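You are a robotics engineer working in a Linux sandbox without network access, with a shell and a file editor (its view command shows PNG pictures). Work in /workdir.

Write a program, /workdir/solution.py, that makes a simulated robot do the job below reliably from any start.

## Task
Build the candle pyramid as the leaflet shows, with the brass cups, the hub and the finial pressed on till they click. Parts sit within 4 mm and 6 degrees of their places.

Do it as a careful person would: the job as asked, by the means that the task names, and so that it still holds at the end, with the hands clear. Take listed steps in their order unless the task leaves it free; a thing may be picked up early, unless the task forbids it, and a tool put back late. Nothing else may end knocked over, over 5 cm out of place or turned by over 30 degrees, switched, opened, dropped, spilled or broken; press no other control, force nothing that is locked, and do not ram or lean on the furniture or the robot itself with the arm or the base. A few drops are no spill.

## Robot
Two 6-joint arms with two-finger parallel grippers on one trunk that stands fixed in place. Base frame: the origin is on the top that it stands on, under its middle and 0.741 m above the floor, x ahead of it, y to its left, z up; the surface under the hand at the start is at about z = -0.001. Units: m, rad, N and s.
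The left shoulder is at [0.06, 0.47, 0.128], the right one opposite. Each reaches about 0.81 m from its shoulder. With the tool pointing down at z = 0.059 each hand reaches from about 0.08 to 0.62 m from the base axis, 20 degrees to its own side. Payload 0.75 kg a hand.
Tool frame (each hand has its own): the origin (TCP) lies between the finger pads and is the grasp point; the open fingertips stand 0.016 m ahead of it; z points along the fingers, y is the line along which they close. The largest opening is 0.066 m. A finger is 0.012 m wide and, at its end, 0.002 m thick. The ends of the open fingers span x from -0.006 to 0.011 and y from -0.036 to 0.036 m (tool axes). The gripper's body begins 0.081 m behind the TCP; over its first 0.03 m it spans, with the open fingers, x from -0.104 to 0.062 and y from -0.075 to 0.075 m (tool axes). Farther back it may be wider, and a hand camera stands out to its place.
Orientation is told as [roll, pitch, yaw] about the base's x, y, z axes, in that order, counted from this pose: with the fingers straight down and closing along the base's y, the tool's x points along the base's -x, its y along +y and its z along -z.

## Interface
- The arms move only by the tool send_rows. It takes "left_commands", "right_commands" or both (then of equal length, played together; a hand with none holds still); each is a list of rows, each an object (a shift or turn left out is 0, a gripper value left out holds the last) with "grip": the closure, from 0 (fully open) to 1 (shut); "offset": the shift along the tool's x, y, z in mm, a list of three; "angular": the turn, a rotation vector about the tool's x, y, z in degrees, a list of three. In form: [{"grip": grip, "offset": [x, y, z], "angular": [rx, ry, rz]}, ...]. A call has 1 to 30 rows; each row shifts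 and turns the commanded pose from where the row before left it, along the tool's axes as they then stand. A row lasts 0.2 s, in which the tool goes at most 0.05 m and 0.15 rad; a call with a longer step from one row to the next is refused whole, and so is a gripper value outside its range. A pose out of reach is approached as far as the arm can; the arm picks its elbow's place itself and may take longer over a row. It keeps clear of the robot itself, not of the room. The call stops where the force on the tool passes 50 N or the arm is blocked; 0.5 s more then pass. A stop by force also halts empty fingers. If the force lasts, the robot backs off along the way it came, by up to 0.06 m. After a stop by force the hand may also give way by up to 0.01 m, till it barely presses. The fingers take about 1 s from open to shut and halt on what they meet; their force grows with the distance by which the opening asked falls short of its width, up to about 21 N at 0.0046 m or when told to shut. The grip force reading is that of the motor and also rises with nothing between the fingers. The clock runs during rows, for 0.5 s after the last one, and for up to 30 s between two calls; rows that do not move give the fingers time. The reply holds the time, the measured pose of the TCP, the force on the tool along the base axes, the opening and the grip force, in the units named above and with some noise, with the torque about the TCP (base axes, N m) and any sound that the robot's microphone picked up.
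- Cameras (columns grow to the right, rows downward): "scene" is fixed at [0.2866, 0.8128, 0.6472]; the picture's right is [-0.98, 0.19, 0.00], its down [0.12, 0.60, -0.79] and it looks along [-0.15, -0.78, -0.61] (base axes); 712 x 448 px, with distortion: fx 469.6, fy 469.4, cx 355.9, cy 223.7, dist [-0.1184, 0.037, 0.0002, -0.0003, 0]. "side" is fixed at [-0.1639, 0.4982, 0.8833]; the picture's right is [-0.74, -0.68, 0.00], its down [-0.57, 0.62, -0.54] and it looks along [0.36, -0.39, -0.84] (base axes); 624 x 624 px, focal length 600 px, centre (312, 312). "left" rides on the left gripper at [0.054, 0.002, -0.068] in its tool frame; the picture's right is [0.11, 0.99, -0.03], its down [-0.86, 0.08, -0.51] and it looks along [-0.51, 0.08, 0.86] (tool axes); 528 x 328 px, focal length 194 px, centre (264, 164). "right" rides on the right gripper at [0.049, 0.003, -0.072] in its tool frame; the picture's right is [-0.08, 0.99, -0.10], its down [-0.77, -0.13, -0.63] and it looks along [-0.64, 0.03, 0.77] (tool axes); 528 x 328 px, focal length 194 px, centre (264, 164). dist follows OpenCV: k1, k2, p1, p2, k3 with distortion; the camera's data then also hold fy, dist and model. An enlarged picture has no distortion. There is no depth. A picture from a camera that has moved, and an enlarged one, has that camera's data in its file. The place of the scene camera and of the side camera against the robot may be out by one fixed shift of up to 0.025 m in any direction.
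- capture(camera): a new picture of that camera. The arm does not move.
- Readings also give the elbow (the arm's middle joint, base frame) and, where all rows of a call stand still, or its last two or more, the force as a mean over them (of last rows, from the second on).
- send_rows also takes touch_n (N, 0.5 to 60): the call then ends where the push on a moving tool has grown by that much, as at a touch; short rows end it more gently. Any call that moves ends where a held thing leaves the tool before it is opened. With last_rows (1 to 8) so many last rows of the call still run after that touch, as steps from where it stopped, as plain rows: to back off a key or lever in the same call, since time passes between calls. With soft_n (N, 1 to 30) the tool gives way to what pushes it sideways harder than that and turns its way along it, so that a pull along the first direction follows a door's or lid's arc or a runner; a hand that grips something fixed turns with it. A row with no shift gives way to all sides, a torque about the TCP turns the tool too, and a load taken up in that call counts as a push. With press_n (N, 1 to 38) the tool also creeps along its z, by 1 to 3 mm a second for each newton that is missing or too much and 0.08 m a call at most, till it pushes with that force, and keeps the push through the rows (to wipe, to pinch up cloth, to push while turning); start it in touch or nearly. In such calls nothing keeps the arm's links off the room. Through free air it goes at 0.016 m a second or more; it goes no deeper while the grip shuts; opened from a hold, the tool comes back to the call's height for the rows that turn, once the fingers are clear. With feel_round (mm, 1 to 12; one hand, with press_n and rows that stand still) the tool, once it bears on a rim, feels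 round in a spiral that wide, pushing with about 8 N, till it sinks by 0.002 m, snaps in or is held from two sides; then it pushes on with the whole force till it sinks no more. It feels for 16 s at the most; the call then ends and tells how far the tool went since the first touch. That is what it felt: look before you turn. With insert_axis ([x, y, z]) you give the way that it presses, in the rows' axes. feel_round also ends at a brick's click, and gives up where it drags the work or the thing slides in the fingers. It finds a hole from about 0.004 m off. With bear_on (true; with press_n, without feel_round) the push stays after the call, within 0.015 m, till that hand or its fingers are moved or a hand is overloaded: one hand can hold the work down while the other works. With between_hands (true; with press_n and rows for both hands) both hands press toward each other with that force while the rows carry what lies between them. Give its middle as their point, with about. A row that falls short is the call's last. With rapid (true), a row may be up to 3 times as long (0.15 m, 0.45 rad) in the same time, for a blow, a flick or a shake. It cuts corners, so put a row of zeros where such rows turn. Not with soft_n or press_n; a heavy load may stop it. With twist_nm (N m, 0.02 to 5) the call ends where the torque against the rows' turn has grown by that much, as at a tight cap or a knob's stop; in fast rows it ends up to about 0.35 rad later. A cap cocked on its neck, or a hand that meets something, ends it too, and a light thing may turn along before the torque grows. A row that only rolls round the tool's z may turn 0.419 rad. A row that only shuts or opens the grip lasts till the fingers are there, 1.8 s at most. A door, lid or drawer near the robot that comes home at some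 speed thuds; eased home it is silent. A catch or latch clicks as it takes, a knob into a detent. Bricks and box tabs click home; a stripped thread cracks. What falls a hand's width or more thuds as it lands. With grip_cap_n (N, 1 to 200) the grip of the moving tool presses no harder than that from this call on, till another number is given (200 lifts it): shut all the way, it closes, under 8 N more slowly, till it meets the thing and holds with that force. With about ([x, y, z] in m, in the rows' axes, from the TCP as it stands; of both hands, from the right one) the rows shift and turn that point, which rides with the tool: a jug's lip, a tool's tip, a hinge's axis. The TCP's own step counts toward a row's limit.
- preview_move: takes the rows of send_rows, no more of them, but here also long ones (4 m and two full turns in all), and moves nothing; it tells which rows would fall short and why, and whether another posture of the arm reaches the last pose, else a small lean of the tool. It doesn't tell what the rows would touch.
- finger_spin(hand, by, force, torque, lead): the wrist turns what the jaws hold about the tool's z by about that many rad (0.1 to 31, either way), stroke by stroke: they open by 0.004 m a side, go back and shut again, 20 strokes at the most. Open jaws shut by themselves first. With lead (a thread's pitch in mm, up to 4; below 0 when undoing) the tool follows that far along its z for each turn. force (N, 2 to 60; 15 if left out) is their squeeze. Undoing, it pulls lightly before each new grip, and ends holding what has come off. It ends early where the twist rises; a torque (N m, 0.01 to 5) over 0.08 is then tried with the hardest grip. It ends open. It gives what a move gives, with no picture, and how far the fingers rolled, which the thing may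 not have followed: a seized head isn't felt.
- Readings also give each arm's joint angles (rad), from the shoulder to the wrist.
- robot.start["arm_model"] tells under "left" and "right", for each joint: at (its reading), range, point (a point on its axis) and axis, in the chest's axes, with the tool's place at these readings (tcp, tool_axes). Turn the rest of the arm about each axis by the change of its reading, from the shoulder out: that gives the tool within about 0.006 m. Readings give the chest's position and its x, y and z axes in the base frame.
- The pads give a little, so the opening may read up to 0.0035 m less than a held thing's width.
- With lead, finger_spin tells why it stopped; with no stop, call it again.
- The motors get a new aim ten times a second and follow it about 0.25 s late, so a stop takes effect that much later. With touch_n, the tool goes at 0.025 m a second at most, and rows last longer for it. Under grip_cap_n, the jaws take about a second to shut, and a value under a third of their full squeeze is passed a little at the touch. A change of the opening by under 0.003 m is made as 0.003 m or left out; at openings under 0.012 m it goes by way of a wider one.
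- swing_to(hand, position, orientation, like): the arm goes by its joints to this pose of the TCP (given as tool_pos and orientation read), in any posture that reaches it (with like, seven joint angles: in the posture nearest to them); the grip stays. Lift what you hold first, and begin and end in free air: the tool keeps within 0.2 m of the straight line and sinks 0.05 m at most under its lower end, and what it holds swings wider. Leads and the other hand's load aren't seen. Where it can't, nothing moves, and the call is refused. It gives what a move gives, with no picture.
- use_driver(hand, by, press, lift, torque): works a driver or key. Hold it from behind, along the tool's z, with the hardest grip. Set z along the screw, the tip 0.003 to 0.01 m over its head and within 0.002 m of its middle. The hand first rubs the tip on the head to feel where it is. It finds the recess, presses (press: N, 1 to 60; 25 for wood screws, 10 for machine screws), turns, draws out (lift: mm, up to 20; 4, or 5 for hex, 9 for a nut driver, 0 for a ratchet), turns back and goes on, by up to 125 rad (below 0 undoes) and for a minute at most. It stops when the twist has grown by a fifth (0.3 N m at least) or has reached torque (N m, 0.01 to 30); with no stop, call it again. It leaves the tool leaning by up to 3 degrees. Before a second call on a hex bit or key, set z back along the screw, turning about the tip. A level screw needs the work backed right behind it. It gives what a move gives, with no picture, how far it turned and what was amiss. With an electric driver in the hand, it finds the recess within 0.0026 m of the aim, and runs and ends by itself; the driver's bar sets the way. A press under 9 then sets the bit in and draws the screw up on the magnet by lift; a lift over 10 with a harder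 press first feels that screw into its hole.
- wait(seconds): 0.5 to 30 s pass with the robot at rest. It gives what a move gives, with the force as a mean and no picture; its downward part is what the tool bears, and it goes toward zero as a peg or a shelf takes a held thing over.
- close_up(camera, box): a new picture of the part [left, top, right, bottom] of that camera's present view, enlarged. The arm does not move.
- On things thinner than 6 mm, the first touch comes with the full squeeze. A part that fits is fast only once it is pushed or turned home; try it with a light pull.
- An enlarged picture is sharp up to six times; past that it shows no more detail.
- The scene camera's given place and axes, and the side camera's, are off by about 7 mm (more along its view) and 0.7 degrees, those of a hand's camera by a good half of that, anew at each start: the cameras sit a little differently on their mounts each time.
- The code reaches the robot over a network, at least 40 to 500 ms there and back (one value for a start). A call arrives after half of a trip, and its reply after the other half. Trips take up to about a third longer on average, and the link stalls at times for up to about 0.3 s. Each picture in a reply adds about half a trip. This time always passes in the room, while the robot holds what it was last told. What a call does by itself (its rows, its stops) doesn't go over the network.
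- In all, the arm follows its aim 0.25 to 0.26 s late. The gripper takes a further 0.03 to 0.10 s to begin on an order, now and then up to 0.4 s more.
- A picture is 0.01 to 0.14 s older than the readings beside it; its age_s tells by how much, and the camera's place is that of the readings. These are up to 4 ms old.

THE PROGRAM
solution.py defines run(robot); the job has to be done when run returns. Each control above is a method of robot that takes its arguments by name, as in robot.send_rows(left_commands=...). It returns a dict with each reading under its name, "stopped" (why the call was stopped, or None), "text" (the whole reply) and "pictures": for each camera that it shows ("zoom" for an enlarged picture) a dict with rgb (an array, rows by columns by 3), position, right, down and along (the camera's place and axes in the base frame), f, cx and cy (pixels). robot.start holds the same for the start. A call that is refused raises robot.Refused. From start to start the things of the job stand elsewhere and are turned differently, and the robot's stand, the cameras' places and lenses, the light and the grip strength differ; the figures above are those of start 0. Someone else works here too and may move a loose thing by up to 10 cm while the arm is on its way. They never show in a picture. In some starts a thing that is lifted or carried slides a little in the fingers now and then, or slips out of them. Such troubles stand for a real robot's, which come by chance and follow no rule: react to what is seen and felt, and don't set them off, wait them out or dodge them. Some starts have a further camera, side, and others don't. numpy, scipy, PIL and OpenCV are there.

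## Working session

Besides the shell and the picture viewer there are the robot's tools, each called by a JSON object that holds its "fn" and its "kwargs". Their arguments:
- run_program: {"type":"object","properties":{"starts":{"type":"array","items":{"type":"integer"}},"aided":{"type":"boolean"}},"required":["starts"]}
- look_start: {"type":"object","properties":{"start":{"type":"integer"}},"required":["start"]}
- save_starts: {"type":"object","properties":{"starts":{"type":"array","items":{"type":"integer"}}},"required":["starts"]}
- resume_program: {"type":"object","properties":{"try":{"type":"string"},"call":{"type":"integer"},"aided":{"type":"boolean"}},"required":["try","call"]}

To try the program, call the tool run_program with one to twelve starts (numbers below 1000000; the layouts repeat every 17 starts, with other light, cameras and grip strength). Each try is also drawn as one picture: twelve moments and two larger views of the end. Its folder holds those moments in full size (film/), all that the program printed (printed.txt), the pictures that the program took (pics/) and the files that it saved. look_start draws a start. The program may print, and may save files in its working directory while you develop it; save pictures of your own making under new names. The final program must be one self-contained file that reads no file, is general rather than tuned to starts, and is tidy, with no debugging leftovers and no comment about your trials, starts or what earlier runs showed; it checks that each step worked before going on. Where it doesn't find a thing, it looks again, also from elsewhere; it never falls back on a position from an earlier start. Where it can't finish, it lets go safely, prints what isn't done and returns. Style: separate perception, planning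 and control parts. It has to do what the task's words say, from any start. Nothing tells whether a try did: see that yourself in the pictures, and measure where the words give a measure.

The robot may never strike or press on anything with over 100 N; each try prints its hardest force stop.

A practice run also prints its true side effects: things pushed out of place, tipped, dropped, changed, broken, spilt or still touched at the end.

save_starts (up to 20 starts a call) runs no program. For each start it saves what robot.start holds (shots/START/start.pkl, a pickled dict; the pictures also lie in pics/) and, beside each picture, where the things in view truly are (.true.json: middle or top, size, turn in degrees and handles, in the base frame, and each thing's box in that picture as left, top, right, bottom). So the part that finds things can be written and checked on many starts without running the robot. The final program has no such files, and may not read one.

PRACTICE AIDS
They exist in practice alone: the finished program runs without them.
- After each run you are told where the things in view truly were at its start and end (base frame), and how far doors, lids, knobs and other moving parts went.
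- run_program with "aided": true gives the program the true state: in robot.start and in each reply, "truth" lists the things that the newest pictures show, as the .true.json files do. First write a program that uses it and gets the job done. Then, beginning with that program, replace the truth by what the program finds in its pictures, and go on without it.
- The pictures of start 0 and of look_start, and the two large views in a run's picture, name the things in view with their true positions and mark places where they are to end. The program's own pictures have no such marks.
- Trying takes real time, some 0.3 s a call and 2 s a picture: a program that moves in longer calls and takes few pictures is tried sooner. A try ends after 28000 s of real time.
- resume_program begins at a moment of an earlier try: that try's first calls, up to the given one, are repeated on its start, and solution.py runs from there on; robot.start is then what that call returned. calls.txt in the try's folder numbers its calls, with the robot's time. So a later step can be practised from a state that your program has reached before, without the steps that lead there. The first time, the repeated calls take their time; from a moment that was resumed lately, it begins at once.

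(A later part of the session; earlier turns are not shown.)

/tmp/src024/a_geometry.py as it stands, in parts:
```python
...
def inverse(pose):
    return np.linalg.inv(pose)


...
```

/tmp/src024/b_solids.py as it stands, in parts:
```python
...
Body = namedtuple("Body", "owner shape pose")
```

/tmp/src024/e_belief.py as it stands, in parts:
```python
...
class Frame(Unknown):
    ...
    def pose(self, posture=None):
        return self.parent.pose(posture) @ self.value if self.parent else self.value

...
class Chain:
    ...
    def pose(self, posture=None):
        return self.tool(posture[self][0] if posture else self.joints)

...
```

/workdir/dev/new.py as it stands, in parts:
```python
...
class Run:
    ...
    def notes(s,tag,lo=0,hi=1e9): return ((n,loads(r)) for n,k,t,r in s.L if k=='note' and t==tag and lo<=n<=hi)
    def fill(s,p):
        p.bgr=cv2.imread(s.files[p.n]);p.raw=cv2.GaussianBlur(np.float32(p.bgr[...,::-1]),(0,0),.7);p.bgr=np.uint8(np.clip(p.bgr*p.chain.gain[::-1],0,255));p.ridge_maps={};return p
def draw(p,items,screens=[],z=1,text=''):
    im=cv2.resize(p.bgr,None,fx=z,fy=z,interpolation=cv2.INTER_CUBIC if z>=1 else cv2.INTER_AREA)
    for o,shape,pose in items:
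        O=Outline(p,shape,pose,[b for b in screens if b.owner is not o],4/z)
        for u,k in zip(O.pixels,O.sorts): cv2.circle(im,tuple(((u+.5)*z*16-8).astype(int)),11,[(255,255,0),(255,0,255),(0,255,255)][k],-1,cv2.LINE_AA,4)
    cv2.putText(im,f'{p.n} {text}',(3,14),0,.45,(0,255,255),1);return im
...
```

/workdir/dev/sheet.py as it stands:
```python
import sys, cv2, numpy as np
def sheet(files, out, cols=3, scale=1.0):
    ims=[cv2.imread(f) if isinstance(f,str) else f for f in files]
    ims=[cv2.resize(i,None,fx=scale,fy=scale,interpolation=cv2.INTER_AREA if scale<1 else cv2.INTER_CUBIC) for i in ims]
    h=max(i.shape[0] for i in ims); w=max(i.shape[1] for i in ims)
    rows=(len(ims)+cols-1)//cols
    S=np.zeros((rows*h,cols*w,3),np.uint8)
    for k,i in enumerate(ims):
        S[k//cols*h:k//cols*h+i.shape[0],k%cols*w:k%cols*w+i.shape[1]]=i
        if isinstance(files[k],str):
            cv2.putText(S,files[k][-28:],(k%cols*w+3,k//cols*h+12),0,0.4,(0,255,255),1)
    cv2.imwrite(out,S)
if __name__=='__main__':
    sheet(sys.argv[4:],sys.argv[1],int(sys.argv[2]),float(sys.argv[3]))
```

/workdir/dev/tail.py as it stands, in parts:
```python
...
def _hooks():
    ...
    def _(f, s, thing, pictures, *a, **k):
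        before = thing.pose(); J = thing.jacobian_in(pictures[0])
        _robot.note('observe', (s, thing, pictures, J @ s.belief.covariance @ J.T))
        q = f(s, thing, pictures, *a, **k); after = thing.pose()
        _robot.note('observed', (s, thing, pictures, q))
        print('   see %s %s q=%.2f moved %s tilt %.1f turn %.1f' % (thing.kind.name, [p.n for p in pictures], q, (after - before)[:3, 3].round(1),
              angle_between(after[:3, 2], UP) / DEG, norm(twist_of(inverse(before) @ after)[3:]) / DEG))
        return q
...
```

View /workdir/view/t6.png

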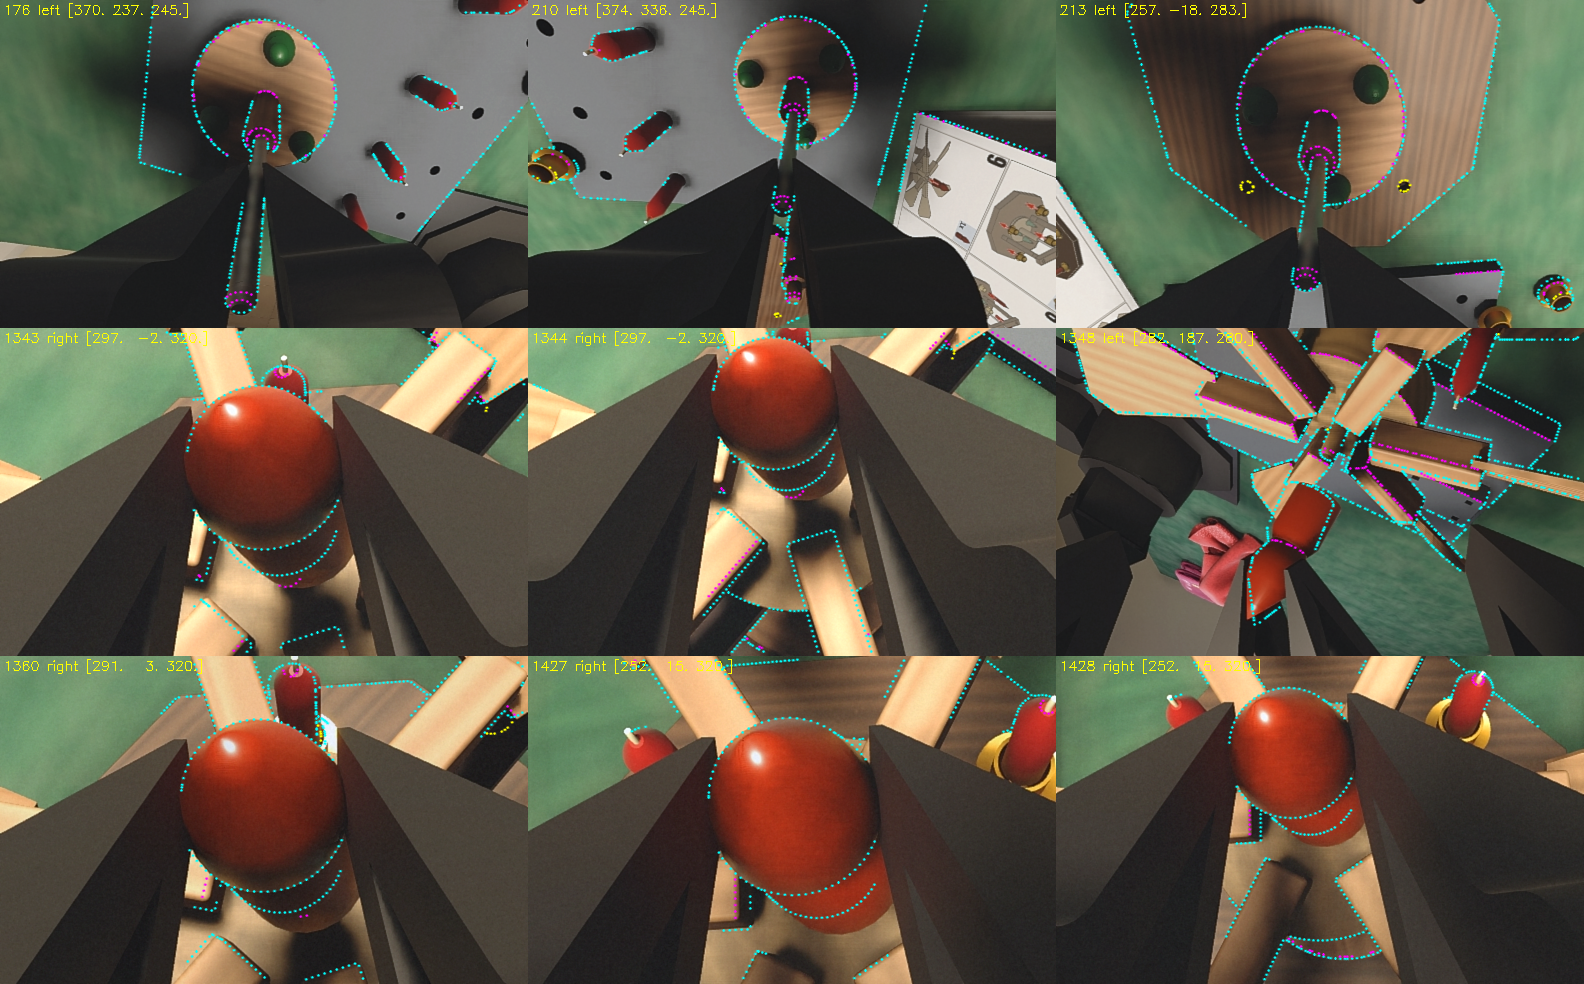

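```bash
cd /workdir && cat src/b_*.py src/f_*.py
```

```text
# ======================================================================================
# Solids. An edge sample is a row of point, tangent and the normals of the two faces that
# meet there.
# ======================================================================================

def ring_samples(centre, radius, first, second, step):
    count = max(12, int(2 * math.pi * radius / step))
    angles = np.arange(count) * 2 * math.pi / count
    out = np.stack([np.cos(angles), np.sin(angles), np.zeros(count)], 1)
    return np.hstack([centre + radius * out, np.cross(UP, out),
                      first[0] * out + first[1] * UP, second[0] * out + second[1] * UP])


def line_samples(a, b, first, second, step):
    points = spread(a, b, step)
    return np.hstack([points, np.tile(np.r_[unit(b - a), first, second], (len(points), 1))])


class Turned:
    """A round solid, given by its (radius, height) profile from the bottom up."""

    def __init__(self, profile, step=1.0):
        self.profile = np.array([(0, profile[0][1]), *profile, (0, profile[-1][1])], float)
        self.run = np.diff(self.profile, axis=0)
        normals = unit(self.run[:, ::-1] * [1, -1])
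        self.edges = np.vstack([np.zeros((0, 12))] + [
            ring_samples(z * UP, r, below, above, step)
            for (r, z), below, above in zip(self.profile[1:], normals, normals[1:])
            if r > 1 and below @ above < 0.999])
        self.flank = np.array([(*point, *n) for a, b, n in zip(self.profile, self.profile[1:], normals)
                               if n[0] > 0.2 for point in spread(a, b, step)])

    def outline(self, eye):
        x, y, height = eye
        r, z, out, climb = self.flank.T
        cosine = (r - climb / out * (height - z)) / (math.hypot(x, y) + 1e-9)
        r, z, out, climb, cosine = (np.tile(v[abs(cosine) < 1], 2) for v in (r, z, out, climb, cosine))
        angles = math.atan2(y, x) + np.arccos(cosine) * np.repeat([1, -1], len(r) // 2)
        c, s = np.cos(angles), np.sin(angles)
        sides = np.stack([r * c, r * s, z, -climb * c, -climb * s, out,
                          out * c, out * s, climb, out * c, out * s, climb], 1)
        return np.vstack([self.edges, sides])

    def hides(self, points, eye, margin):
        tall = self.run[:, 1] > 1e-6
        (r0, z0), (dr, dz) = self.profile[:-1][tall].T, self.run[tall].T
        ray = eye - points
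        climb = np.where(abs(ray[:, 2:]) < 1e-6, 1e-6, ray[:, 2:])
        enter, leave = (z0 - margin - points[:, 2:]) / climb, (z0 + dz + margin - points[:, 2:]) / climb
        low, high = np.maximum(np.minimum(enter, leave), 0), np.minimum(np.maximum(enter, leave), 1)
        radius, growth = r0 + margin + dr / dz * (points[:, 2:] - z0), dr / dz * climb
        a = (ray[:, :2] ** 2).sum(1)[:, None] - growth ** 2
        b = (ray[:, :2] * points[:, :2]).sum(1)[:, None] - radius * growth
        c = (points[:, :2] ** 2).sum(1)[:, None] - radius ** 2
        nearest = np.clip(-b / np.maximum(a, 1e-9), low, high)
        inside = np.minimum.reduce([(a * t + 2 * b) * t + c for t in (low, high, nearest)]) < 0
        return (inside & (low < high)).any(1)

    def distance(self, points):
        r, z = np.hypot(points[:, 0], points[:, 1]), points[:, 2]
        dr, dz = r[:, None] - self.profile[:-1, 0], z[:, None] - self.profile[:-1, 1]
        t = np.clip((dr * self.run[:, 0] + dz * self.run[:, 1]) / ((self.run ** 2).sum(1) + 1e-9), 0, 1)
        gap = np.sqrt(((dr - t * self.run[:, 0]) ** 2 + (dz - t * self.run[:, 1]) ** 2).min(1))
        inside = r < np.interp(z, self.profile[1:-1, 1], self.profile[1:-1, 0], -1, -1)
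        return np.where(inside, -gap, gap)

    def skin(self, step):
        levels = [self.profile[1:-1]] + [spread(a, a + run, step) for a, run in zip(self.profile, self.run)
                                         if norm(run) > step]
        return np.vstack([ring_samples(z * UP, r, (0, 0), (0, 0), step)[:, :3]
                          for r, z in np.vstack(levels)])


class Block:
    """A convex solid, given by its corners."""

    def __init__(self, corners, step=1.0):
        self.corners = np.array(corners, float)
        hull = ConvexHull(self.corners)
        self.triangles = self.corners[hull.simplices]
        self.faces = np.unique(hull.equations.round(5), axis=0)
        normals = hull.equations[:, :3]
        self.lines = [(*self.corners[np.delete(hull.simplices[i], k)], normals[i], normals[j])
                      for i, others in enumerate(hull.neighbors) for k, j in enumerate(others)
                      if j > i and normals[i] @ normals[j] < 0.9999]
        self.edges = np.vstack([line_samples(*line, step) for line in self.lines])

    def outline(self, eye):
        return self.edges

    def hides(self, points, eye, margin):
        height = points @ self.faces[:, :3].T + self.faces[:, 3] - margin
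        slope = (eye - points) @ self.faces[:, :3].T
        slope[abs(slope) < 1e-9] = 1e-9
        crossing = -height / slope
        return np.where(slope < 0, crossing, 0).max(1, initial=0) < np.where(slope > 0, crossing, 1).min(1, initial=1)

    def distance(self, points):
        return (points @ self.faces[:, :3].T + self.faces[:, 3]).max(1)

    def skin(self, step):
        rims = [spread(a, b, step) for a, b, _, _ in self.lines]
        faces = [spread(a, end, step) for a, b, c in self.triangles for end in spread(b, c, step)]
        return np.vstack([self.corners, thinned(np.vstack(rims + faces), step)])


def box(xs, ys, zs, step=1.0):
    return Block(lattice(xs, ys, zs), step)


def round_hole(x, y, z, radius, facing=1):
    return ring_samples(np.array([x, y, z], float), radius, (0, facing), (-1, 0), 0.8)


def square_hole(pose, half):
    corners = apply(pose, np.array([(1, 1, 0), (-1, 1, 0), (-1, -1, 0), (1, -1, 0)]) * float(half))
    return np.vstack([line_samples(a, b, UP, unit(pose[:3, 3] - (a + b) / 2), 0.8)[1:-1]
                      for a, b in zip(corners, np.roll(corners, -1, 0))])


RIM, CREASE, HOLE = range(3)


class Shape:
    """Solids and hole mouths that move as one. `bulk` takes up room but is not looked for."""

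    def __init__(self, solids, holes=(), bulk=(), grain=5.0):
        self.solids, self.volumes, self.grain = solids, [*solids, *bulk], grain
        self.holes = np.vstack([np.zeros((0, 12)), *holes])
        self.skin = np.vstack([solid.skin(grain) for solid in self.volumes])
        self.centre = (self.skin.min(0) + self.skin.max(0)) / 2
        self.extent = self.skin.max(0) - self.centre
        self.radius = norm(self.skin - self.centre, axis=1).max()

    def distance(self, points):
        return np.minimum.reduce([solid.distance(points) for solid in self.volumes])

    def hides(self, points, eye, margin):
        """Which of the points the shape hides from the eye."""
        hidden = np.zeros(len(points), bool)
        ray, offset = eye - points, self.centre - points
        t = np.clip((ray * offset).sum(1) / (ray ** 2).sum(1), 0, 1)
        near = np.flatnonzero(norm(offset - t[:, None] * ray, axis=1) < self.radius + margin + 1)
        if len(near):
            for solid in self.solids:
                hidden[near] |= solid.hides(points[near], eye, margin)
        return hidden

    def edges(self, eye, spacing):
        """The edges seen from the eye, no denser than the angle `spacing`.

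        Gives their points, the normals of their planes of sight and their sorts.
        """
        rows = np.vstack([solid.outline(eye) for solid in self.solids] + [self.holes])
        sight = unit(eye - rows[:, :3])
        first, second = (sight * rows[:, 6:9]).sum(1), (sight * rows[:, 9:]).sum(1)
        sharp = (rows[:, 6:9] * rows[:, 9:]).sum(1) < 0.85
        sorts = np.where(np.minimum(first, second) > 1e-4, CREASE, RIM)
        sorts[len(rows) - len(self.holes):] = HOLE
        normals = np.cross(sight, rows[:, 3:6])
        seen = np.where(sorts == HOLE, first > 0.15, np.maximum(first, second) > -1e-4)
        seen &= (sorts != CREASE) | (sharp & (np.minimum(first, second) > 0.12))
        keep = np.flatnonzero(seen & (norm(normals, axis=1) > 0.1))
        keep = keep[first_in_cells(rows[keep, :3], spacing * norm(eye - self.centre) / 2)]
        keep = keep[~self.hides(rows[keep, :3] + 0.3 * sight[keep], eye, -0.04)]
        keep = keep[np.argsort(sorts[keep] == CREASE, kind="stable")]
        keep = keep[first_in_cells(sight[keep], spacing)]
        return rows[keep, :3], unit(normals[keep]), sorts[keep]


Body = namedtuple("Body", "owner shape pose")


# ======================================================================================
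# Perception: matching a shape's edges to pictures.
# ======================================================================================

DIRECTIONS = 12
DARK_LEVEL = 20


def contrast(change):
    """A change of colour, with hue counting for more than brightness."""
    mean = change.mean(-1, keepdims=True)
    return mean + 2.5 * (change - mean)


def ramp(values, low, high):
    return np.clip((values - low) / (high - low), 0, 1)


def balance(images):
    """Gains that undo a camera's tint and exposure. The bluest things in this room are the grey ones."""
    tones = np.log(np.vstack([cv2.resize(np.float32(image), (132, 82), interpolation=cv2.INTER_AREA).reshape(-1, 3)
                              for image in images]) + 1)
    brightness, yellow = tones.mean(1, keepdims=True), tones[:, 1] - tones[:, 2]
    tint = np.median((tones - brightness)[yellow <= np.percentile(yellow, 30)], 0)
    return np.float32(130 * np.exp(-tint - np.percentile(brightness, 80)))


class View:
    """What a hand camera takes in, with the arms in a given posture."""

    def __init__(self, chain, posture, lens):
        self.chain, self.posture = chain, posture
        self.focal, self.centre = lens["f"], np.array([lens["cx"], lens["cy"]]) - 0.5
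        self.size = np.array(np.shape(lens["rgb"])[1::-1])

    def pose(self):
        return self.chain.camera.pose(self.posture)

    def project(self, points):
        local = apply(inverse(self.pose()), points)
        return local[..., :2] / np.maximum(local[..., 2:], 1) * self.focal + self.centre

    def robot_screens(self):
        return [body for chain, stance in self.posture.items()
                for body in chain.bodies(*stance)[:2 if chain is self.chain else None]]

    def shows(self, points, screens):
        """Which of the points are in the picture and not hidden by the robot or these bodies."""
        pixels, eye = self.project(points), self.pose()[:3, 3]
        shown = ((pixels > 3) & (pixels < self.size - 4)).all(1)
        for _, shape, pose in screens + self.robot_screens():
            into = inverse(pose)
            shown[shown] = ~shape.hides(apply(into, points[shown]), apply(into, eye), 0.3)
        return shown

    def covered_by(self, body):
        """The pixels within the body's convex outline."""
        points, mask = apply(body.pose, body.shape.skin), np.zeros(self.size[::-1], np.uint8)
        points = points[apply(inverse(self.pose()), points)[:, 2] > 3]
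        if len(points):
            rim = cv2.convexHull(np.int32(self.project(points)))
            cv2.fillConvexPoly(mask, rim, 1)
            cv2.polylines(mask, [rim], True, 1, 3)
        return mask > 0


class Picture(View):
    def __init__(self, chain, posture, data):
        super().__init__(chain, posture, data)
        self.raw = cv2.GaussianBlur(np.float32(data["rgb"]), (0, 0), 0.7)
        self.ridge_maps = {}

    @cached_property
    def image(self):
        return self.raw * self.chain.gain

    @cached_property
    def edge_maps(self):
        """How strong an edge each pixel shows, for each direction."""
        tone = np.log(self.image + DARK_LEVEL)
        gx, gy = contrast(cv2.Sobel(tone, -1, 1, 0) / 8), contrast(cv2.Sobel(tone, -1, 0, 1) / 8)
        xx, xy, yy = (gx * gx).mean(2), (gx * gy).mean(2), (gy * gy).mean(2)
        maps = []
        for i in range(DIRECTIONS):
            c, s = math.cos(i * math.pi / DIRECTIONS), math.sin(i * math.pi / DIRECTIONS)
            across = c * c * xx + 2 * c * s * xy + s * s * yy
            energy = np.maximum(across - 5 * (xx + yy - across), 0)
            maps.append(np.uint8(255 * energy / (energy + 0.045 ** 2)))
        return maps

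    def ridges(self, tolerance):
        """The edge maps, widened by this many pixels."""
        if tolerance not in self.ridge_maps:
            width = 2 * tolerance + 1
            self.ridge_maps[tolerance] = np.array([
                cv2.blur(cv2.dilate(layer, np.ones((width, width))), (width, width)) for layer in self.edge_maps])
        return self.ridge_maps[tolerance]

    def crossings(self, pixels, normals, reach):
        """The edges met along each normal: their offsets, and their strengths from 0 to 1."""
        steps = np.arange(-reach - 1.5, reach + 1.6, 0.5)
        line = pixels[:, None] + steps[:, None] * normals[:, None]
        aside = 1.5 * normals[:, None, ::-1] * [1, -1]
        lines = [cv2.remap(self.image, np.float32(line + side * aside), None, cv2.INTER_CUBIC,
                           borderMode=cv2.BORDER_REPLICATE) for side in (-1, 0, 1)]
        profile = sum(lines) / 3
        level = cv2.blur(profile, (13, 1))[:, 1:-1] + DARK_LEVEL
        change = profile[:, 2:] - profile[:, :-2]
        across = (contrast(change / level) ** 2).mean(2)
        along = (contrast((lines[2] - lines[0])[:, 1:-1] / (3 * level)) ** 2).mean(2)
        steepness = norm(contrast(change), axis=2)
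        before, here, after = steepness[:, :-2], steepness[:, 1:-1], steepness[:, 2:]
        energy = np.maximum(across - 3 * along, 0)[:, 1:-1] * ((here >= before) & (here > after))
        offsets = steps[2:-2] + np.clip(0.25 * (before - after) / np.minimum(before - 2 * here + after, -1e-6), -1, 1)
        return offsets, energy / (energy + 0.03 ** 2)

    def colour_map(self, colour):
        """How much each pixel has this colour, and how much it tells about it."""
        red, green, blue = np.moveaxis(np.log(self.image + 5), 2, 0)
        warm, reddish = ramp(red - green, 0.05, 0.12), ramp(red - 2 * green + blue, 0.3, 0.5)
        glare = ramp(self.raw[..., 0], 225, 245)
        if colour == WARM:
            return warm * (1 - reddish), np.maximum(warm, 1 - 0.9 * glare)
        if colour == RED:
            return reddish, np.maximum(reddish, 1 - 0.9 * glare)
        pale = ramp(red - green, -0.12, -0.06)
        return pale * ramp(blue, math.log(160), math.log(200)) if colour == WHITE else pale, 1 - warm


class Outline:
    """The edges that a shape should show in a picture, and how a twist of the shape moves them."""

    def __init__(self, picture, shape, pose, screens, spacing):
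        self.picture, self.seen = picture, inverse(picture.pose()) @ pose
        points, planes, sorts = shape.edges(inverse(self.seen)[:3, 3], spacing / picture.focal)
        shown = picture.shows(apply(pose, points), screens)
        points, self.sorts, axes = points[shown], sorts[shown], self.seen[:3, :3]
        local = apply(self.seen, points)
        rays, self.scales = local[:, :2] / local[:, 2:], picture.focal / local[:, 2]
        self.pixels = rays * picture.focal + picture.centre
        self.normals = unit(planes[shown] @ axes[:2].T)
        slope = (axes[:2] - rays[:, :, None] * axes[2]) * self.scales[:, None, None]
        self.motion = np.concatenate([slope, np.cross(points[:, None], slope)], 2)
        self.across = (self.motion * self.normals[:, :, None]).sum(1)
        self.weights = np.where(self.sorts == CREASE, 0.3, 1.0)

    def scores(self, twists, tolerance):
        some = slice(None, None, len(self.pixels) // 150 + 1)
        moved = self.pixels[some, :, None] + self.motion[some] @ twists.T + 0.5
        column, row = (np.clip(moved[:, i], 0, self.picture.size[i] - 1).astype(int) for i in range(2))
        heading = np.arctan2(self.normals[some, 1], self.normals[some, 0])
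        layer = np.round(heading * DIRECTIONS / math.pi).astype(int) % DIRECTIONS
        return some.step * self.weights[some] @ self.picture.ridges(tolerance)[layer[:, None], row, column] / 255


def search(outlines, covariance):
    """The twist, drawn from this covariance, that lays the outlines best on the pictures' edges."""
    root = np.linalg.cholesky(covariance + doubt(0.01, 0.01))
    across = np.vstack([outline.across for outline in outlines]) @ root
    grip, total = across.T @ across / len(across), sum(outline.weights.sum() for outline in outlines)
    draws = np.vstack([np.zeros(6), dice.normal(size=(1500, 6))])
    for tolerance in [t for t in (16, 8, 4) if t < math.sqrt(np.trace(grip)) / 2] + [2, 2, 1]:
        scores = sum(outline.scores(draws @ root.T, tolerance) for outline in outlines) / total
        best = draws[np.argsort(0.004 * (draws ** 2).sum(1) - scores)[:20]]
        scatter = np.linalg.cholesky(inverse(3 * np.eye(6) + 3 * grip / tolerance ** 2))
        draws = np.vstack([best, np.repeat(best, 30, 0) + dice.normal(size=(600, 6)) @ scatter.T])
    return root @ draws[0]


Match = namedtuple("Match", "outline information pull found count")


def snap(outlines, covariance, origin, reach):
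    """Draws the outlines onto the nearest edges. Gives the twist and each picture's match."""
    crossings = [outline.picture.crossings(outline.pixels, outline.normals, reach) for outline in outlines]
    stiffness, twist = inverse(covariance + doubt(0.01, 0.01)), np.zeros(6)
    for slack in np.geomspace(reach, max(1.0, reach / 3), 5):
        matches = []
        for outline, (offsets, strengths) in zip(outlines, crossings):
            misses = (offsets - (outline.across @ twist)[:, None]) / np.hypot(slack, 0.2 * outline.scales)[:, None]
            support = strengths / (1 + misses ** 2) ** 2
            chosen = np.arange(len(support)), support.argmax(1)
            weights = support[chosen] * min(0.5, 15 / len(support)) / (0.4 ** 2 + (0.2 * outline.scales) ** 2)
            found = outline.weights @ (strengths / (1 + misses ** 4)).max(1)
            matches.append(Match(outline, (outline.across.T * weights) @ outline.across,
                                 (outline.across.T * weights) @ offsets[chosen], found, outline.weights.sum()))
        twist = np.linalg.solve(stiffness + sum(match.information for match in matches),
                                stiffness @ origin + sum(match.pull for match in matches))
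    return twist, matches


def outlines_of(shape, pose, pictures, screens, spacing=2.0):
    outlines = [Outline(picture, shape, pose, screens, spacing) for picture in pictures]
    return [outline for outline in outlines if outline.weights.sum() >= 10]


def fit(shape, guess, covariance, pictures, screens):
    """The pose near the guess at which the shape matches the pictures, and the matches."""
    pose, matches = guess, []
    for share in (1.0, 0.15):
        outlines = outlines_of(shape, pose, pictures, screens, 3.0)
        if outlines:
            pose = pose @ nudge(search(outlines, share * covariance))
    for reach in (4, 2.5):
        outlines = outlines_of(shape, pose, pictures, screens)
        twist, matches = snap(outlines, covariance, twist_of(inverse(pose) @ guess), reach)
        pose = pose @ nudge(twist)
    return pose, matches


def quality(matches):
    """The share of the expected edges that the pictures show."""
    return sum(match.found for match in matches) / (sum(match.count for match in matches) + 3)


def sighting_of(thing, match, slack=0):
    covariance = inverse(match.information + inverse(doubt(300, 300)))
    rows = np.linalg.cholesky(inverse(covariance + slack)).T
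    return Sighting(thing, match.outline.picture, match.outline.seen, rows, rows @ covariance @ match.pull)
```

```bash
cd /workdir && cat src/c_*.py src/g_*.py
```

```text
# ======================================================================================
# The kit. A part's frame lies at the end that goes into its seat, with z up as built.
# ======================================================================================

WARM, RED, GREY, WHITE = range(4)
ROUND = 24
TRAY_HEIGHT = 17.5
BASE_HEIGHT, PIN_TOP, SHAFT_TOP, PILLAR_TOP, PEG = 16, 64, 145, 139, 12
HUB_HEIGHT, HUB_TOP, CUP_TOP = 18, 36, 27
PILLAR_HOLES = [(-60, 0), (60, 0)]
CUP_HOLES = list(itertools.product((-56.2, 56.2), repeat=2))
VANE_HOLES = spins(6) @ shift(18, 0, HUB_HEIGHT)
VANE_DROOP = rise(PEG / 2) @ turn_y(3.4 * DEG) @ rise(-PEG / 2)

# Where the fingers take a part: along its y axis, rolled about x. A tight pinch needs less room but a surer aim.
Pinch = namedtuple("Pinch", "x z width cost tight roll", defaults=[0.0, False, 0])
# Where the fingertips, this far apart, press a part home; when they lean, they touch so far along their edges.
Crown = namedtuple("Crown", "z gap edge", defaults=[6])


@dataclass(eq=False)
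class Kind:
    """One sort of thing. `push` is how hard it may be pushed home while pinched, before it would slip."""
    name: str
    colour: int
    shape: Shape
    count: int = 1
    symmetry: int = ROUND
    pinches: tuple = ()
    stowed: tuple = ()
    reversible: bool = False
    crown: Crown = None
    clicks: bool = False
    push: float = 9

    @cached_property
    def filling(self):
        """Points all through the solids."""
        points = self.shape.centre + self.shape.extent * np.random.default_rng(0).uniform(-1, 1, (100000, 3))
        return points[np.any([solid.distance(points) < 0 for solid in self.shape.solids], 0)][:8000]

    def rests(self, wobble):
        """The poses in which it stays put on level ground when tipped by so many degrees."""
        skin = self.shape.skin - self.filling.mean(0)
        faces, wobbles = ConvexHull(skin).equations, (spins(12) @ turn_y(wobble * DEG))[:, :3, 2]
        found = []
        for down, height in zip(faces[:, :3], -faces[:, 3]):
            stands = (faces @ np.r_[height * down, 1]).max() < 1e-6
            if stands and (skin @ apply(turn_onto(UP, down), wobbles).T).max(0).min() > height:
                if self.symmetry > 2:
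                    down = np.array([math.hypot(*down[:2]), 0, down[2]])
                if all(angle_between(down, other) > 12 * DEG for other in found):
                    found.append(down)
        return [self.grounded(turn_onto(down, -UP)) for down in found]

    def grounded(self, pose):
        return rise(-apply(pose, self.shape.skin)[:, 2].min()) @ pose

    @cached_property
    def firm_rests(self):
        return self.rests(12)

    @cached_property
    def poses(self):
        """The ways it may be met with, short of a shift and turn on the table."""
        loose = [rise(ground) @ rest for rest in self.rests(2) for ground in (0, TRAY_HEIGHT)] if self.pinches else []
        return [*self.stowed, *loose]


def vane_shape():
    peg = Block([(x * half, y * half, z) for half, z in ((2, 0), (3, 1.5), (3, PEG)) for x in (-1, 1) for y in (-1, 1)])
    blade = np.array([(x, y * half, z) for x, half in ((30, 8), (80, 21), (92.2, 16))
                      for y in (-1, 1) for z in (-1, 1)])
    return Shape([peg, box((-4.7, 34), (-4.9, 4.9), (PEG, 24)), Block(apply(rise(18.5) @ turn_x(28 * DEG), blade))])


def pillar_shape():
    half = [(3.7, 0), (5, 2), (5, PEG), (8, PEG), (8, 24), (6.2, 28.5), (8, 33), (8, 51), (7, 59)]
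    return Shape([Turned([*half, (8, PILLAR_TOP / 2), *[(r, PILLAR_TOP - z) for r, z in half[::-1]]])])


def base_shape():
    corners = apply(spins(8) @ turn_z(22.5 * DEG), np.array([(113.65, 0, 0), (113.65, 0, BASE_HEIGHT)]))
    holes = [round_hole(*at, BASE_HEIGHT, 5.3) for at in PILLAR_HOLES]
    holes += [round_hole(*at, BASE_HEIGHT, 4.3) for at in CUP_HOLES]
    pin = Turned([(2.5, BASE_HEIGHT), (2.5, PIN_TOP - 1), (1.5, PIN_TOP)])
    return Shape([Block(corners.reshape(-1, 3), 1.5), pin], holes, grain=12)


BASE = Kind("base", WARM, base_shape(), symmetry=2, stowed=(rise(0),))
TURNTABLE = Kind(
    "turntable", WARM,
    Shape([Turned([(42, 0), (42, 7), (41, 8), (8, 8), (8, 60), (6, 64), (3, 64), (3, 144), (2, SHAFT_TOP)])],
          bulk=[Turned([(39, 8), (39, 20), (31, 44)])], grain=8),
    pinches=(Pinch(0, 100, 6), Pinch(0, 122, 6, 0.3), Pinch(0, 78, 6, 0.3)))
PILLAR = Kind(
    "pillar", WARM, pillar_shape(), count=2, reversible=True, stowed=(rise(5.5),),
    pinches=(Pinch(0, 122, 16), Pinch(0, 98, 16, 0.3), Pinch(0, 70, 16, 1.0)))
BEAM = Kind(
    "beam", WARM,
    Shape([box((-73, 73), (-11, 11), (0, PEG))],
          [round_hole(x, 0, z, radius + wider, facing) for x, radius in ((-60, 5.25), (0, 4), (60, 5.25))
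           for z, wider, facing in ((PEG, 0, 1), (0, 1.5, -1))]),
    symmetry=2, stowed=(rise(9) @ turn_y(7 * DEG), rise(16) @ turn_y(13 * DEG)),
    pinches=(Pinch(0, 8.5, 22), Pinch(22, 8.5, 22, 0.6), Pinch(-22, 8.5, 22, 0.6)))
CUP = Kind(
    "cup", WARM,
    Shape([Turned([(2.9, 0), (4, 1.5), (4, 9), (11, 9), (15, 12), (15, 13), (9.85, 13), (9.85, CUP_TOP)], 0.7)],
          [round_hole(0, 0, CUP_TOP, 8.5)]),
    count=4, stowed=(rise(9.4),), crown=Crown(CUP_TOP, 15), clicks=True, push=24,
    pinches=(Pinch(0, 23, 19.7), Pinch(0, 23.5, 19.7, 0.6, tight=True), Pinch(0, 12.5, 30, 1.2, tight=True)))
CANDLE = Kind(
    "candle", RED, Shape([Turned([(5.8, 0), (7, 2), (7, 58), (2, 68.5)])], bulk=[Turned([(1, 68.5), (1, 75.5)])]),
    count=4, stowed=(rise(4.9),), pinches=(Pinch(0, 52, 14), Pinch(0, 38, 14, 0.4)))
HUB = Kind(
    "hub", WARM,
    Shape([Turned([(27, 0), (27, HUB_HEIGHT), (3, HUB_HEIGHT), (3, HUB_TOP - 1), (2.3, HUB_TOP)])],
          [square_hole(pose, 3.2) for pose in VANE_HOLES] + [round_hole(0, 0, 0, 3.3, -1)]),
    symmetry=6, crown=Crown(HUB_HEIGHT, 16), clicks=True, push=24, pinches=(Pinch(0, 11, 54), Pinch(0, 13, 54, 0.3)))
VANE = Kind(
    "vane", WARM, vane_shape(), count=6, symmetry=1, stowed=(rise(23.3) @ VANE_DROOP,), crown=Crown(24, 0),
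    pinches=(Pinch(14, 20, 10), Pinch(21, 20, 10, 0.2), Pinch(7, 20, 10, 0.5, tight=True),
             Pinch(21, 18, 12, 1.5, tight=True, roll=90)))
FINIAL = Kind(
    "finial", RED,
    Shape([Turned([(8.5, 0), (8.5, 16), (6.5, 20), (9, 27), (7.5, 34), (0.1, 47)], 0.7)], [round_hole(0, 0, 0, 4.5, -1)]),
    crown=Crown(40, 8, 0), clicks=True, push=11,
    pinches=(Pinch(0, 27.5, 18), Pinch(0, 27.5, 18, 1, tight=True), Pinch(0, 23.5, 47, 2, tight=True, roll=90)))
TRAY = Kind(
    "tray", GREY, Shape([box((-144.5, 144.5), (-114.6, 114.6), (0, TRAY_HEIGHT), 3)], grain=25),
    count=2, symmetry=2, stowed=(rise(0),))
RACK = Kind("vane rack", None, Shape([box((3, 133), (-27, 27), (TRAY_HEIGHT, 34), 3)], grain=25))
ROTOR_SWEEP = Shape([Turned([(111, 8), (111, 34)], 20)], grain=35)

# The steps of the leaflet: which parts go where on which host, and how deep they slide in.
Step = namedtuple("Step", "kind host places depth")
STEPS = (
    Step(TURNTABLE, BASE, [rise(21.6)], PIN_TOP - 21.6),
    Step(PILLAR, BASE, [shift(*at, BASE_HEIGHT - PEG) for at in PILLAR_HOLES], PEG),
    Step(BEAM, BASE, [rise(BASE_HEIGHT + PILLAR_TOP - 2 * PEG)], 35.6),
    Step(CUP, BASE, [shift(*at, BASE_HEIGHT - 9) for at in CUP_HOLES], 9),
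    Step(CANDLE, CUP, [rise(13)], CUP_TOP - 13),
    Step(HUB, TURNTABLE, [rise(SHAFT_TOP - 14)], 14),
    Step(VANE, HUB, VANE_HOLES @ rise(-PEG), PEG),
    Step(FINIAL, HUB, [rise(HUB_HEIGHT)], HUB_TOP - HUB_HEIGHT))


def leaflet_kind(size):
    """The leaflet is an A3 sheet whatever the size of the kit."""
    sheet = box((0, 3), (-210 * size, 210 * size), (0, 297 * size), 4)
    return Kind("leaflet", WHITE, Shape([sheet], grain=25), symmetry=1, stowed=(rise(3) @ turn_y(30 * DEG),))


# ======================================================================================
# Perception: finding things and keeping track of them.
# ======================================================================================

WORK_AREA = np.array([(-20, -540), (700, 540)])
GOOD_MATCH, SURE_MATCH = 0.45, 0.68

Find = namedtuple("Find", "score pose")


def ground_under(places, bodies):
    """The height of the table, or of a tray or the base, at these places."""
    points, heights = np.c_[places, np.full(len(places), 8.0)], np.zeros(len(places))
    for owner, shape, pose in bodies:
        if owner and owner.kind in (BASE, TRAY):
            heights[shape.solids[0].distance(apply(inverse(pose), points)) < 0] = TRAY_HEIGHT
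    return heights


class ColourHull:
    """Where, over an area of the table, the pictures show a kind's colour that no known body explains.

    With `on_base`, what stands out from the base's wood counts too.
    """

    def __init__(self, kind, pictures, area, bodies, on_base):
        self.kind, self.cell, self.on_base = kind, max(2.5, kind.shape.radius / 25), on_base
        self.border = int(kind.shape.radius / self.cell) + 6
        self.corner = area[0] - self.border * self.cell
        self.rows, self.columns = ((area[1] - area[0]) / self.cell).astype(int) + 2 * self.border
        self.places = self.corner + self.cell * lattice(range(self.rows), range(self.columns))
        self.raised = ground_under(self.places, bodies) > 0
        known = [body for body in bodies if body.owner is None or body.owner.kind.colour in (kind.colour, WHITE)]
        top = max(apply(pose, kind.shape.skin)[:, 2].max() for pose in kind.poses)
        self.heights = (np.arange(int(top / (2 * self.cell)) + 1) + 0.5) * 2 * self.cell
        layers = (len(self.heights), self.rows, self.columns)
        votes, voters, least = (np.full(layers, value, np.float32) for value in (0.1, 0.3, 1.0))
        for picture in pictures:
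            evidence = self.evidence(picture, known)
            for i, height in enumerate(self.heights):
                vote, voter = cv2.split(self.warp(evidence, picture, height))
                votes[i] += vote
                voters[i] += voter
                np.minimum(least[i], vote + 1 - voter, out=least[i])
        self.support = votes / voters
        self.solid = np.minimum(least, self.support)

    def evidence(self, picture, known):
        likeness, telling = map(np.float32, picture.colour_map(self.kind.colour))
        for body in known + picture.robot_screens():
            covered = picture.covered_by(body)
            if body.shape is BASE.shape and self.on_base and covered.any():
                tones = np.log(picture.image[covered] + DARK_LEVEL)
                likeness[covered] *= ramp(norm(contrast(tones - np.median(tones, 0)), axis=1), 0.35, 0.7)
            else:
                telling[covered] = 0
        row, column = np.indices(telling.shape)
        right, down, ahead = picture.pose()[2, :3]
        telling[right * (column - picture.centre[0]) + down * (row - picture.centre[1]) + ahead * picture.focal > 0] = 0
        return cv2.merge([likeness * telling, telling])

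    def warp(self, image, picture, height):
        grid = np.array([(0, self.cell, self.corner[0]), (self.cell, 0, self.corner[1]), (0, 0, height), (0, 0, 1)])
        lens = np.array([(picture.focal, 0, picture.centre[0]), (0, picture.focal, picture.centre[1]), (0, 0, 1)])
        return cv2.warpPerspective(image, lens @ inverse(picture.pose())[:3] @ grid, (self.columns, self.rows),
                                   flags=cv2.INTER_LINEAR | cv2.WARP_INVERSE_MAP)

    def lookup(self, volume, cells, points):
        layer = np.clip(points[:, 2] / (2 * self.cell), 0, len(self.heights) - 1).astype(int)
        row, column = np.round(points[:, :2] / self.cell).astype(int).T
        return volume.ravel()[cells[:, None] + (layer * self.rows + row) * self.columns + column].mean(1)

    def surround(self, pose):
        """Points close beside the shape as it is seen from above."""
        shape = self.kind.shape
        points = shape.centre + (shape.extent + 3 * self.cell) * dice.uniform(-1, 1, (6000, 3))
        points = points[(abs(shape.distance(points) - 2 * self.cell) < 0.5 * self.cell) & (apply(pose, points)[:, 2] > 0)]
        for height in (1e4, -1e4):
            points = points[~shape.hides(points, apply(inverse(pose), height * UP), self.cell)]
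        return scattered(points, 30)

    def scores(self, rest):
        """How well the colour fills the shape but not its surroundings, for its turns and likely places."""
        kind = self.kind
        core = kind.filling[norm(kind.filling - kind.filling.mean(0), axis=1).argmin()]
        rest = shift(*-apply(rest, core)[:2], 0) @ rest
        cells = np.arange(self.rows * self.columns).reshape(self.rows, -1)
        cells = cells[self.border:-self.border, self.border:-self.border].ravel()
        cells = cells[self.raised[cells] == (apply(rest, kind.shape.skin)[:, 2].min() > 3)]
        cells = cells[self.lookup(self.support, cells, apply(rest, core[None])) > 0.35]
        poses = spins(1 if kind.symmetry > 2 and abs(rest[2, 2]) > 0.99 else 48) @ rest
        inside, beside = np.vstack([kind.filling[:20], scattered(kind.filling[:500], 15)]), self.surround(rest)
        scores = np.array([self.lookup(self.support, cells, apply(pose, inside))
                           - self.lookup(self.solid, cells, apply(pose, beside)) for pose in poses])
        return scores, poses, self.places[cells]

    def guesses(self, count):
        """The likeliest poses at each of so many separate places."""
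        tables = [self.scores(rest) for rest in self.kind.poses]
        for _ in range(count):
            scores, _, places = max(tables, key=lambda table: table[0].max(initial=0))
            best = scores.max(initial=0)
            if best < 0.15:
                return
            middle, found = places[scores.max(0).argmax()], []
            for scores, poses, places in tables:
                near = norm(places - middle, axis=1) < np.clip(0.6 * self.kind.shape.radius, 20, 45)
                here, scores[:, near] = scores * near, 0
                for _ in range(3):
                    if here.max(initial=0) > 0.65 * best:
                        i, j = np.unravel_index(here.argmax(), here.shape)
                        found.append(Find(here[i, j], shift(*places[j], 0) @ poses[i]))
                        here[np.cos((np.arange(len(poses)) - i) * 2 * math.pi / len(poses)) > 0.77] = 0
            yield sorted(found, key=lambda find: -find.score)[:12]


def refined(kind, guess, pictures, screens):
    """The guess fitted to the edges in its clearest pictures."""
    points = apply(guess.pose, kind.filling[:30])
    clearest = sorted(pictures, key=lambda picture: -picture.shows(points, screens).mean() ** 2
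                      * picture.focal / norm(picture.pose()[:3, 3] - points[0]))[:3]
    slack = max(3, kind.shape.radius / 20)
    height, tilt = (20, 4) if kind is BASE else (3, 5) if kind.pinches else (0.5, 0.5)
    covariance = level_doubt(kind, guess.pose, (slack, slack, height), (tilt, tilt, 20 if kind.symmetry > 2 else 5))
    pose, matches = fit(kind.shape, guess.pose, covariance, clearest, screens)
    return Find(quality(matches) + 0.2 * (guess.score - 0.6), pose)


def overlap(shape, pose, other):
    return (shape.distance(apply(inverse(other) @ pose, shape.skin)) < 2).mean() > 0.05


class Scene:
    """Both arms and all the things that have been found."""

    def __init__(self, start):
        self.belief, self.things = Belief(), []
        size = Unknown(self.belief, np.ones(1), np.diag([0.05 ** 2]))
        self.chains = [Chain(self.belief, side, size, start) for side in SIDES]
        for chain in self.chains:
            chain.gain = balance([chain.lens["rgb"]])
        self.surveyed = False

    def posture(self):
        return {chain: (chain.joints, chain.gap) for chain in self.chains}

    def of(self, kind):
        return [thing for thing in self.things if thing.kind is kind]

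    def bodies(self, *without):
        return [thing.body() for thing in self.things if thing not in without and not thing.lost]

    def with_riders(self, thing):
        """The thing and all that is built on it."""
        return [thing] + [rider for other in self.things if other.parent is thing for rider in self.with_riders(other)]

    def add(self, kind):
        self.things.append(Thing(self.belief, kind))
        return self.things[-1]

    def add_rack(self):
        """Puts the rack, which the vanes hide, at that end of a tray where they stand."""
        middle = np.median([vane.pose()[:3, 3] for vane in self.of(VANE)], 0)
        tray, pose = min(((tray, tray.pose() @ spin) for tray in self.of(TRAY) for spin in spins(2)),
                         key=lambda option: norm(apply(option[1], RACK.shape.centre) - middle))
        self.add(RACK).put(tray, pose, doubt(1, 1))

    def doubt_in(self, picture, thing):
        slope = thing.jacobian_in(picture)
        return slope @ self.belief.covariance @ slope.T + doubt(0.3, 0.1)

    def observe_rotor(self, hub, vanes, pictures):
        """The vanes hide the hub's holes, but show within their play how it is turned."""
        shape = Shape(HUB.shape.solids + [Block(apply(vane.seat.place @ VANE_DROOP, solid.corners))
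                                          for vane in vanes for solid in VANE.shape.solids[1:]], [HUB.shape.holes], grain=20)
        _, matches = fit(shape, hub.pose(), self.doubt_in(pictures[0], hub), pictures, self.bodies(hub, *vanes))
        if quality(matches) > 0.8 * GOOD_MATCH:
            self.belief.learn([sighting_of(hub, match, doubt(2, (3, 3, 1))) for match in matches])

    def observe(self, thing, pictures):
        """Looks for the thing about where it should be, learns from what is seen and tells the quality."""
        if vanes := [vane for vane in self.of(VANE) if vane.seat and vane.parent is thing]:
            self.observe_rotor(thing, vanes, pictures)
        shape, screens = thing.kind.shape, self.bodies(thing)
        pose, _ = fit(shape, thing.pose(), self.doubt_in(pictures[0], thing), pictures, screens)
        matches = [snap([outline], doubt(0.7, 0.7, shift(*shape.centre)), np.zeros(6), 3)[1][0]
                   for outline in outlines_of(shape, pose, pictures, screens)]
        if quality(matches) > GOOD_MATCH:
            self.belief.learn([sighting_of(thing, match) for match in matches if quality([match]) > 0.7 * GOOD_MATCH])
        return quality(matches)

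    def spread(self, thing, other):
        """How unsure it is, sideways, where the thing's origin lies against the other thing."""
        posture = self.posture()
        slope = (adjoint(shift(*-thing.pose()[:3, 3])) @ (thing.jacobian(posture) - other.jacobian(posture)))[:2]
        return math.sqrt(np.linalg.eigvalsh(slope @ self.belief.covariance @ slope.T)[-1])

    def respin(self, thing, pictures, count):
        """Picks, of so many turns about its axis, the one at which the thing and its riders match the pictures."""
        riders, pose = self.with_riders(thing), thing.pose()
        screens, places = self.bodies(*riders), [inverse(pose) @ rider.pose() for rider in riders]

        def score(spin):
            outlines = [outline for rider, place in zip(riders, places)
                        for outline in outlines_of(rider.kind.shape, pose @ spin @ place, pictures, screens, 3.0)]
            return sum(outline.scores(np.zeros((1, 6)), 2)[0] - 0.3 * outline.weights.sum() for outline in outlines)

        thing.put(thing.parent, pose @ max(spins(count), key=score), doubt(1, (0.3, 0.3, 1.5)))
        self.observe(thing, pictures)

    def still_there(self, thing, pictures):
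        return refined(thing.kind, Find(0.6, thing.pose()), pictures, self.bodies(thing)).score > GOOD_MATCH

    def finds(self, kind, pictures, area, count, without=()):
        """Up to so many poses, best first, at which the pictures show a thing of this kind that is not yet known."""
        screens = self.bodies(*without)
        stands = [body for chain in self.chains for body in chain.stand()]
        found, chosen = [], []
        for guesses in ColourHull(kind, pictures, area, screens + stands, self.surveyed).guesses(2 * count + 8):
            found.append(max((refined(kind, guess, pictures, screens) for guess in guesses), key=lambda find: find.score))
            chosen = []
            for find in sorted(found, key=lambda find: -find.score):
                if find.score > GOOD_MATCH and not any(overlap(kind.shape, find.pose, other.pose) for other in chosen):
                    chosen.append(find)
            if len(found) > count and sum(find.score > SURE_MATCH for find in chosen) >= count:
                break
        return [find.pose for find in chosen[:count]]

    def locate(self, things, pictures, area):
        """Finds things of one kind afresh; tells whether the pictures show them all."""
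        kind, riders = things[0].kind, [rider for thing in things for rider in self.with_riders(thing)]
        poses = self.finds(kind, pictures, area, len(things), riders)
        for thing, pose in zip(things, poses):
            thing.put(None, pose, level_doubt(kind, pose, 2, 3))
        return len(poses) == len(things)
```

```bash
cd /workdir/dev && cat > t12.py <<'E'
"""t12.py RUN calls: before/after/raw overlay of the observed thing"""
from new import *
R=Run(sys.argv[1]);want=[int(x) for x in sys.argv[2:]];ims=[]
for w in want:
    n,(S,th,P,C)=[x for x in R.notes('observe',w,w+12) if w in [p.n for p in x[1][2]]][0]
    p=R.fill([p for p in P if p.n==w][0]);B=[Body(t,t.kind.shape,t.pose(p.posture)) for t in S.things if not t.lost]
    ims+=[draw(p,[],B,1,th.kind.name),draw(p,[b for b in B if b.owner is th],B,1,'before')]
    print(w,th.kind.name,'sd',np.sqrt(np.diag(C))*np.repeat([1,57.3],3),'eye',(inverse(th.pose(p.posture))@p.pose())[:3,3].round())
    n,(S,th,P,q)=[x for x in R.notes('observed',w,w+12) if w in [p.n for p in x[1][2]]][0]
    p=R.fill([p for p in P if p.n==w][0]);B=[Body(t,t.kind.shape,t.pose(p.posture)) for t in S.things if not t.lost]
    ims+=[draw(p,[b for b in B if b.owner is th],B,1,'after %.2f'%q)]
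sheet(ims,'/workdir/view/t6.png',3,1)
E
python t12.py 024_start36 1340 1343 1427
```

```text
1340 finial sd [3.61 0.91 2.47 1.53 5.   1.52] eye [-31.  -4. 116.]
1343 finial sd [1.83 0.52 1.45 0.83 2.54 1.69] eye [-30.  -5. 116.]
1427 finial sd [1.78 0.53 1.41 0.88 2.54 2.16] eye [-21.  -9. 118.]
```

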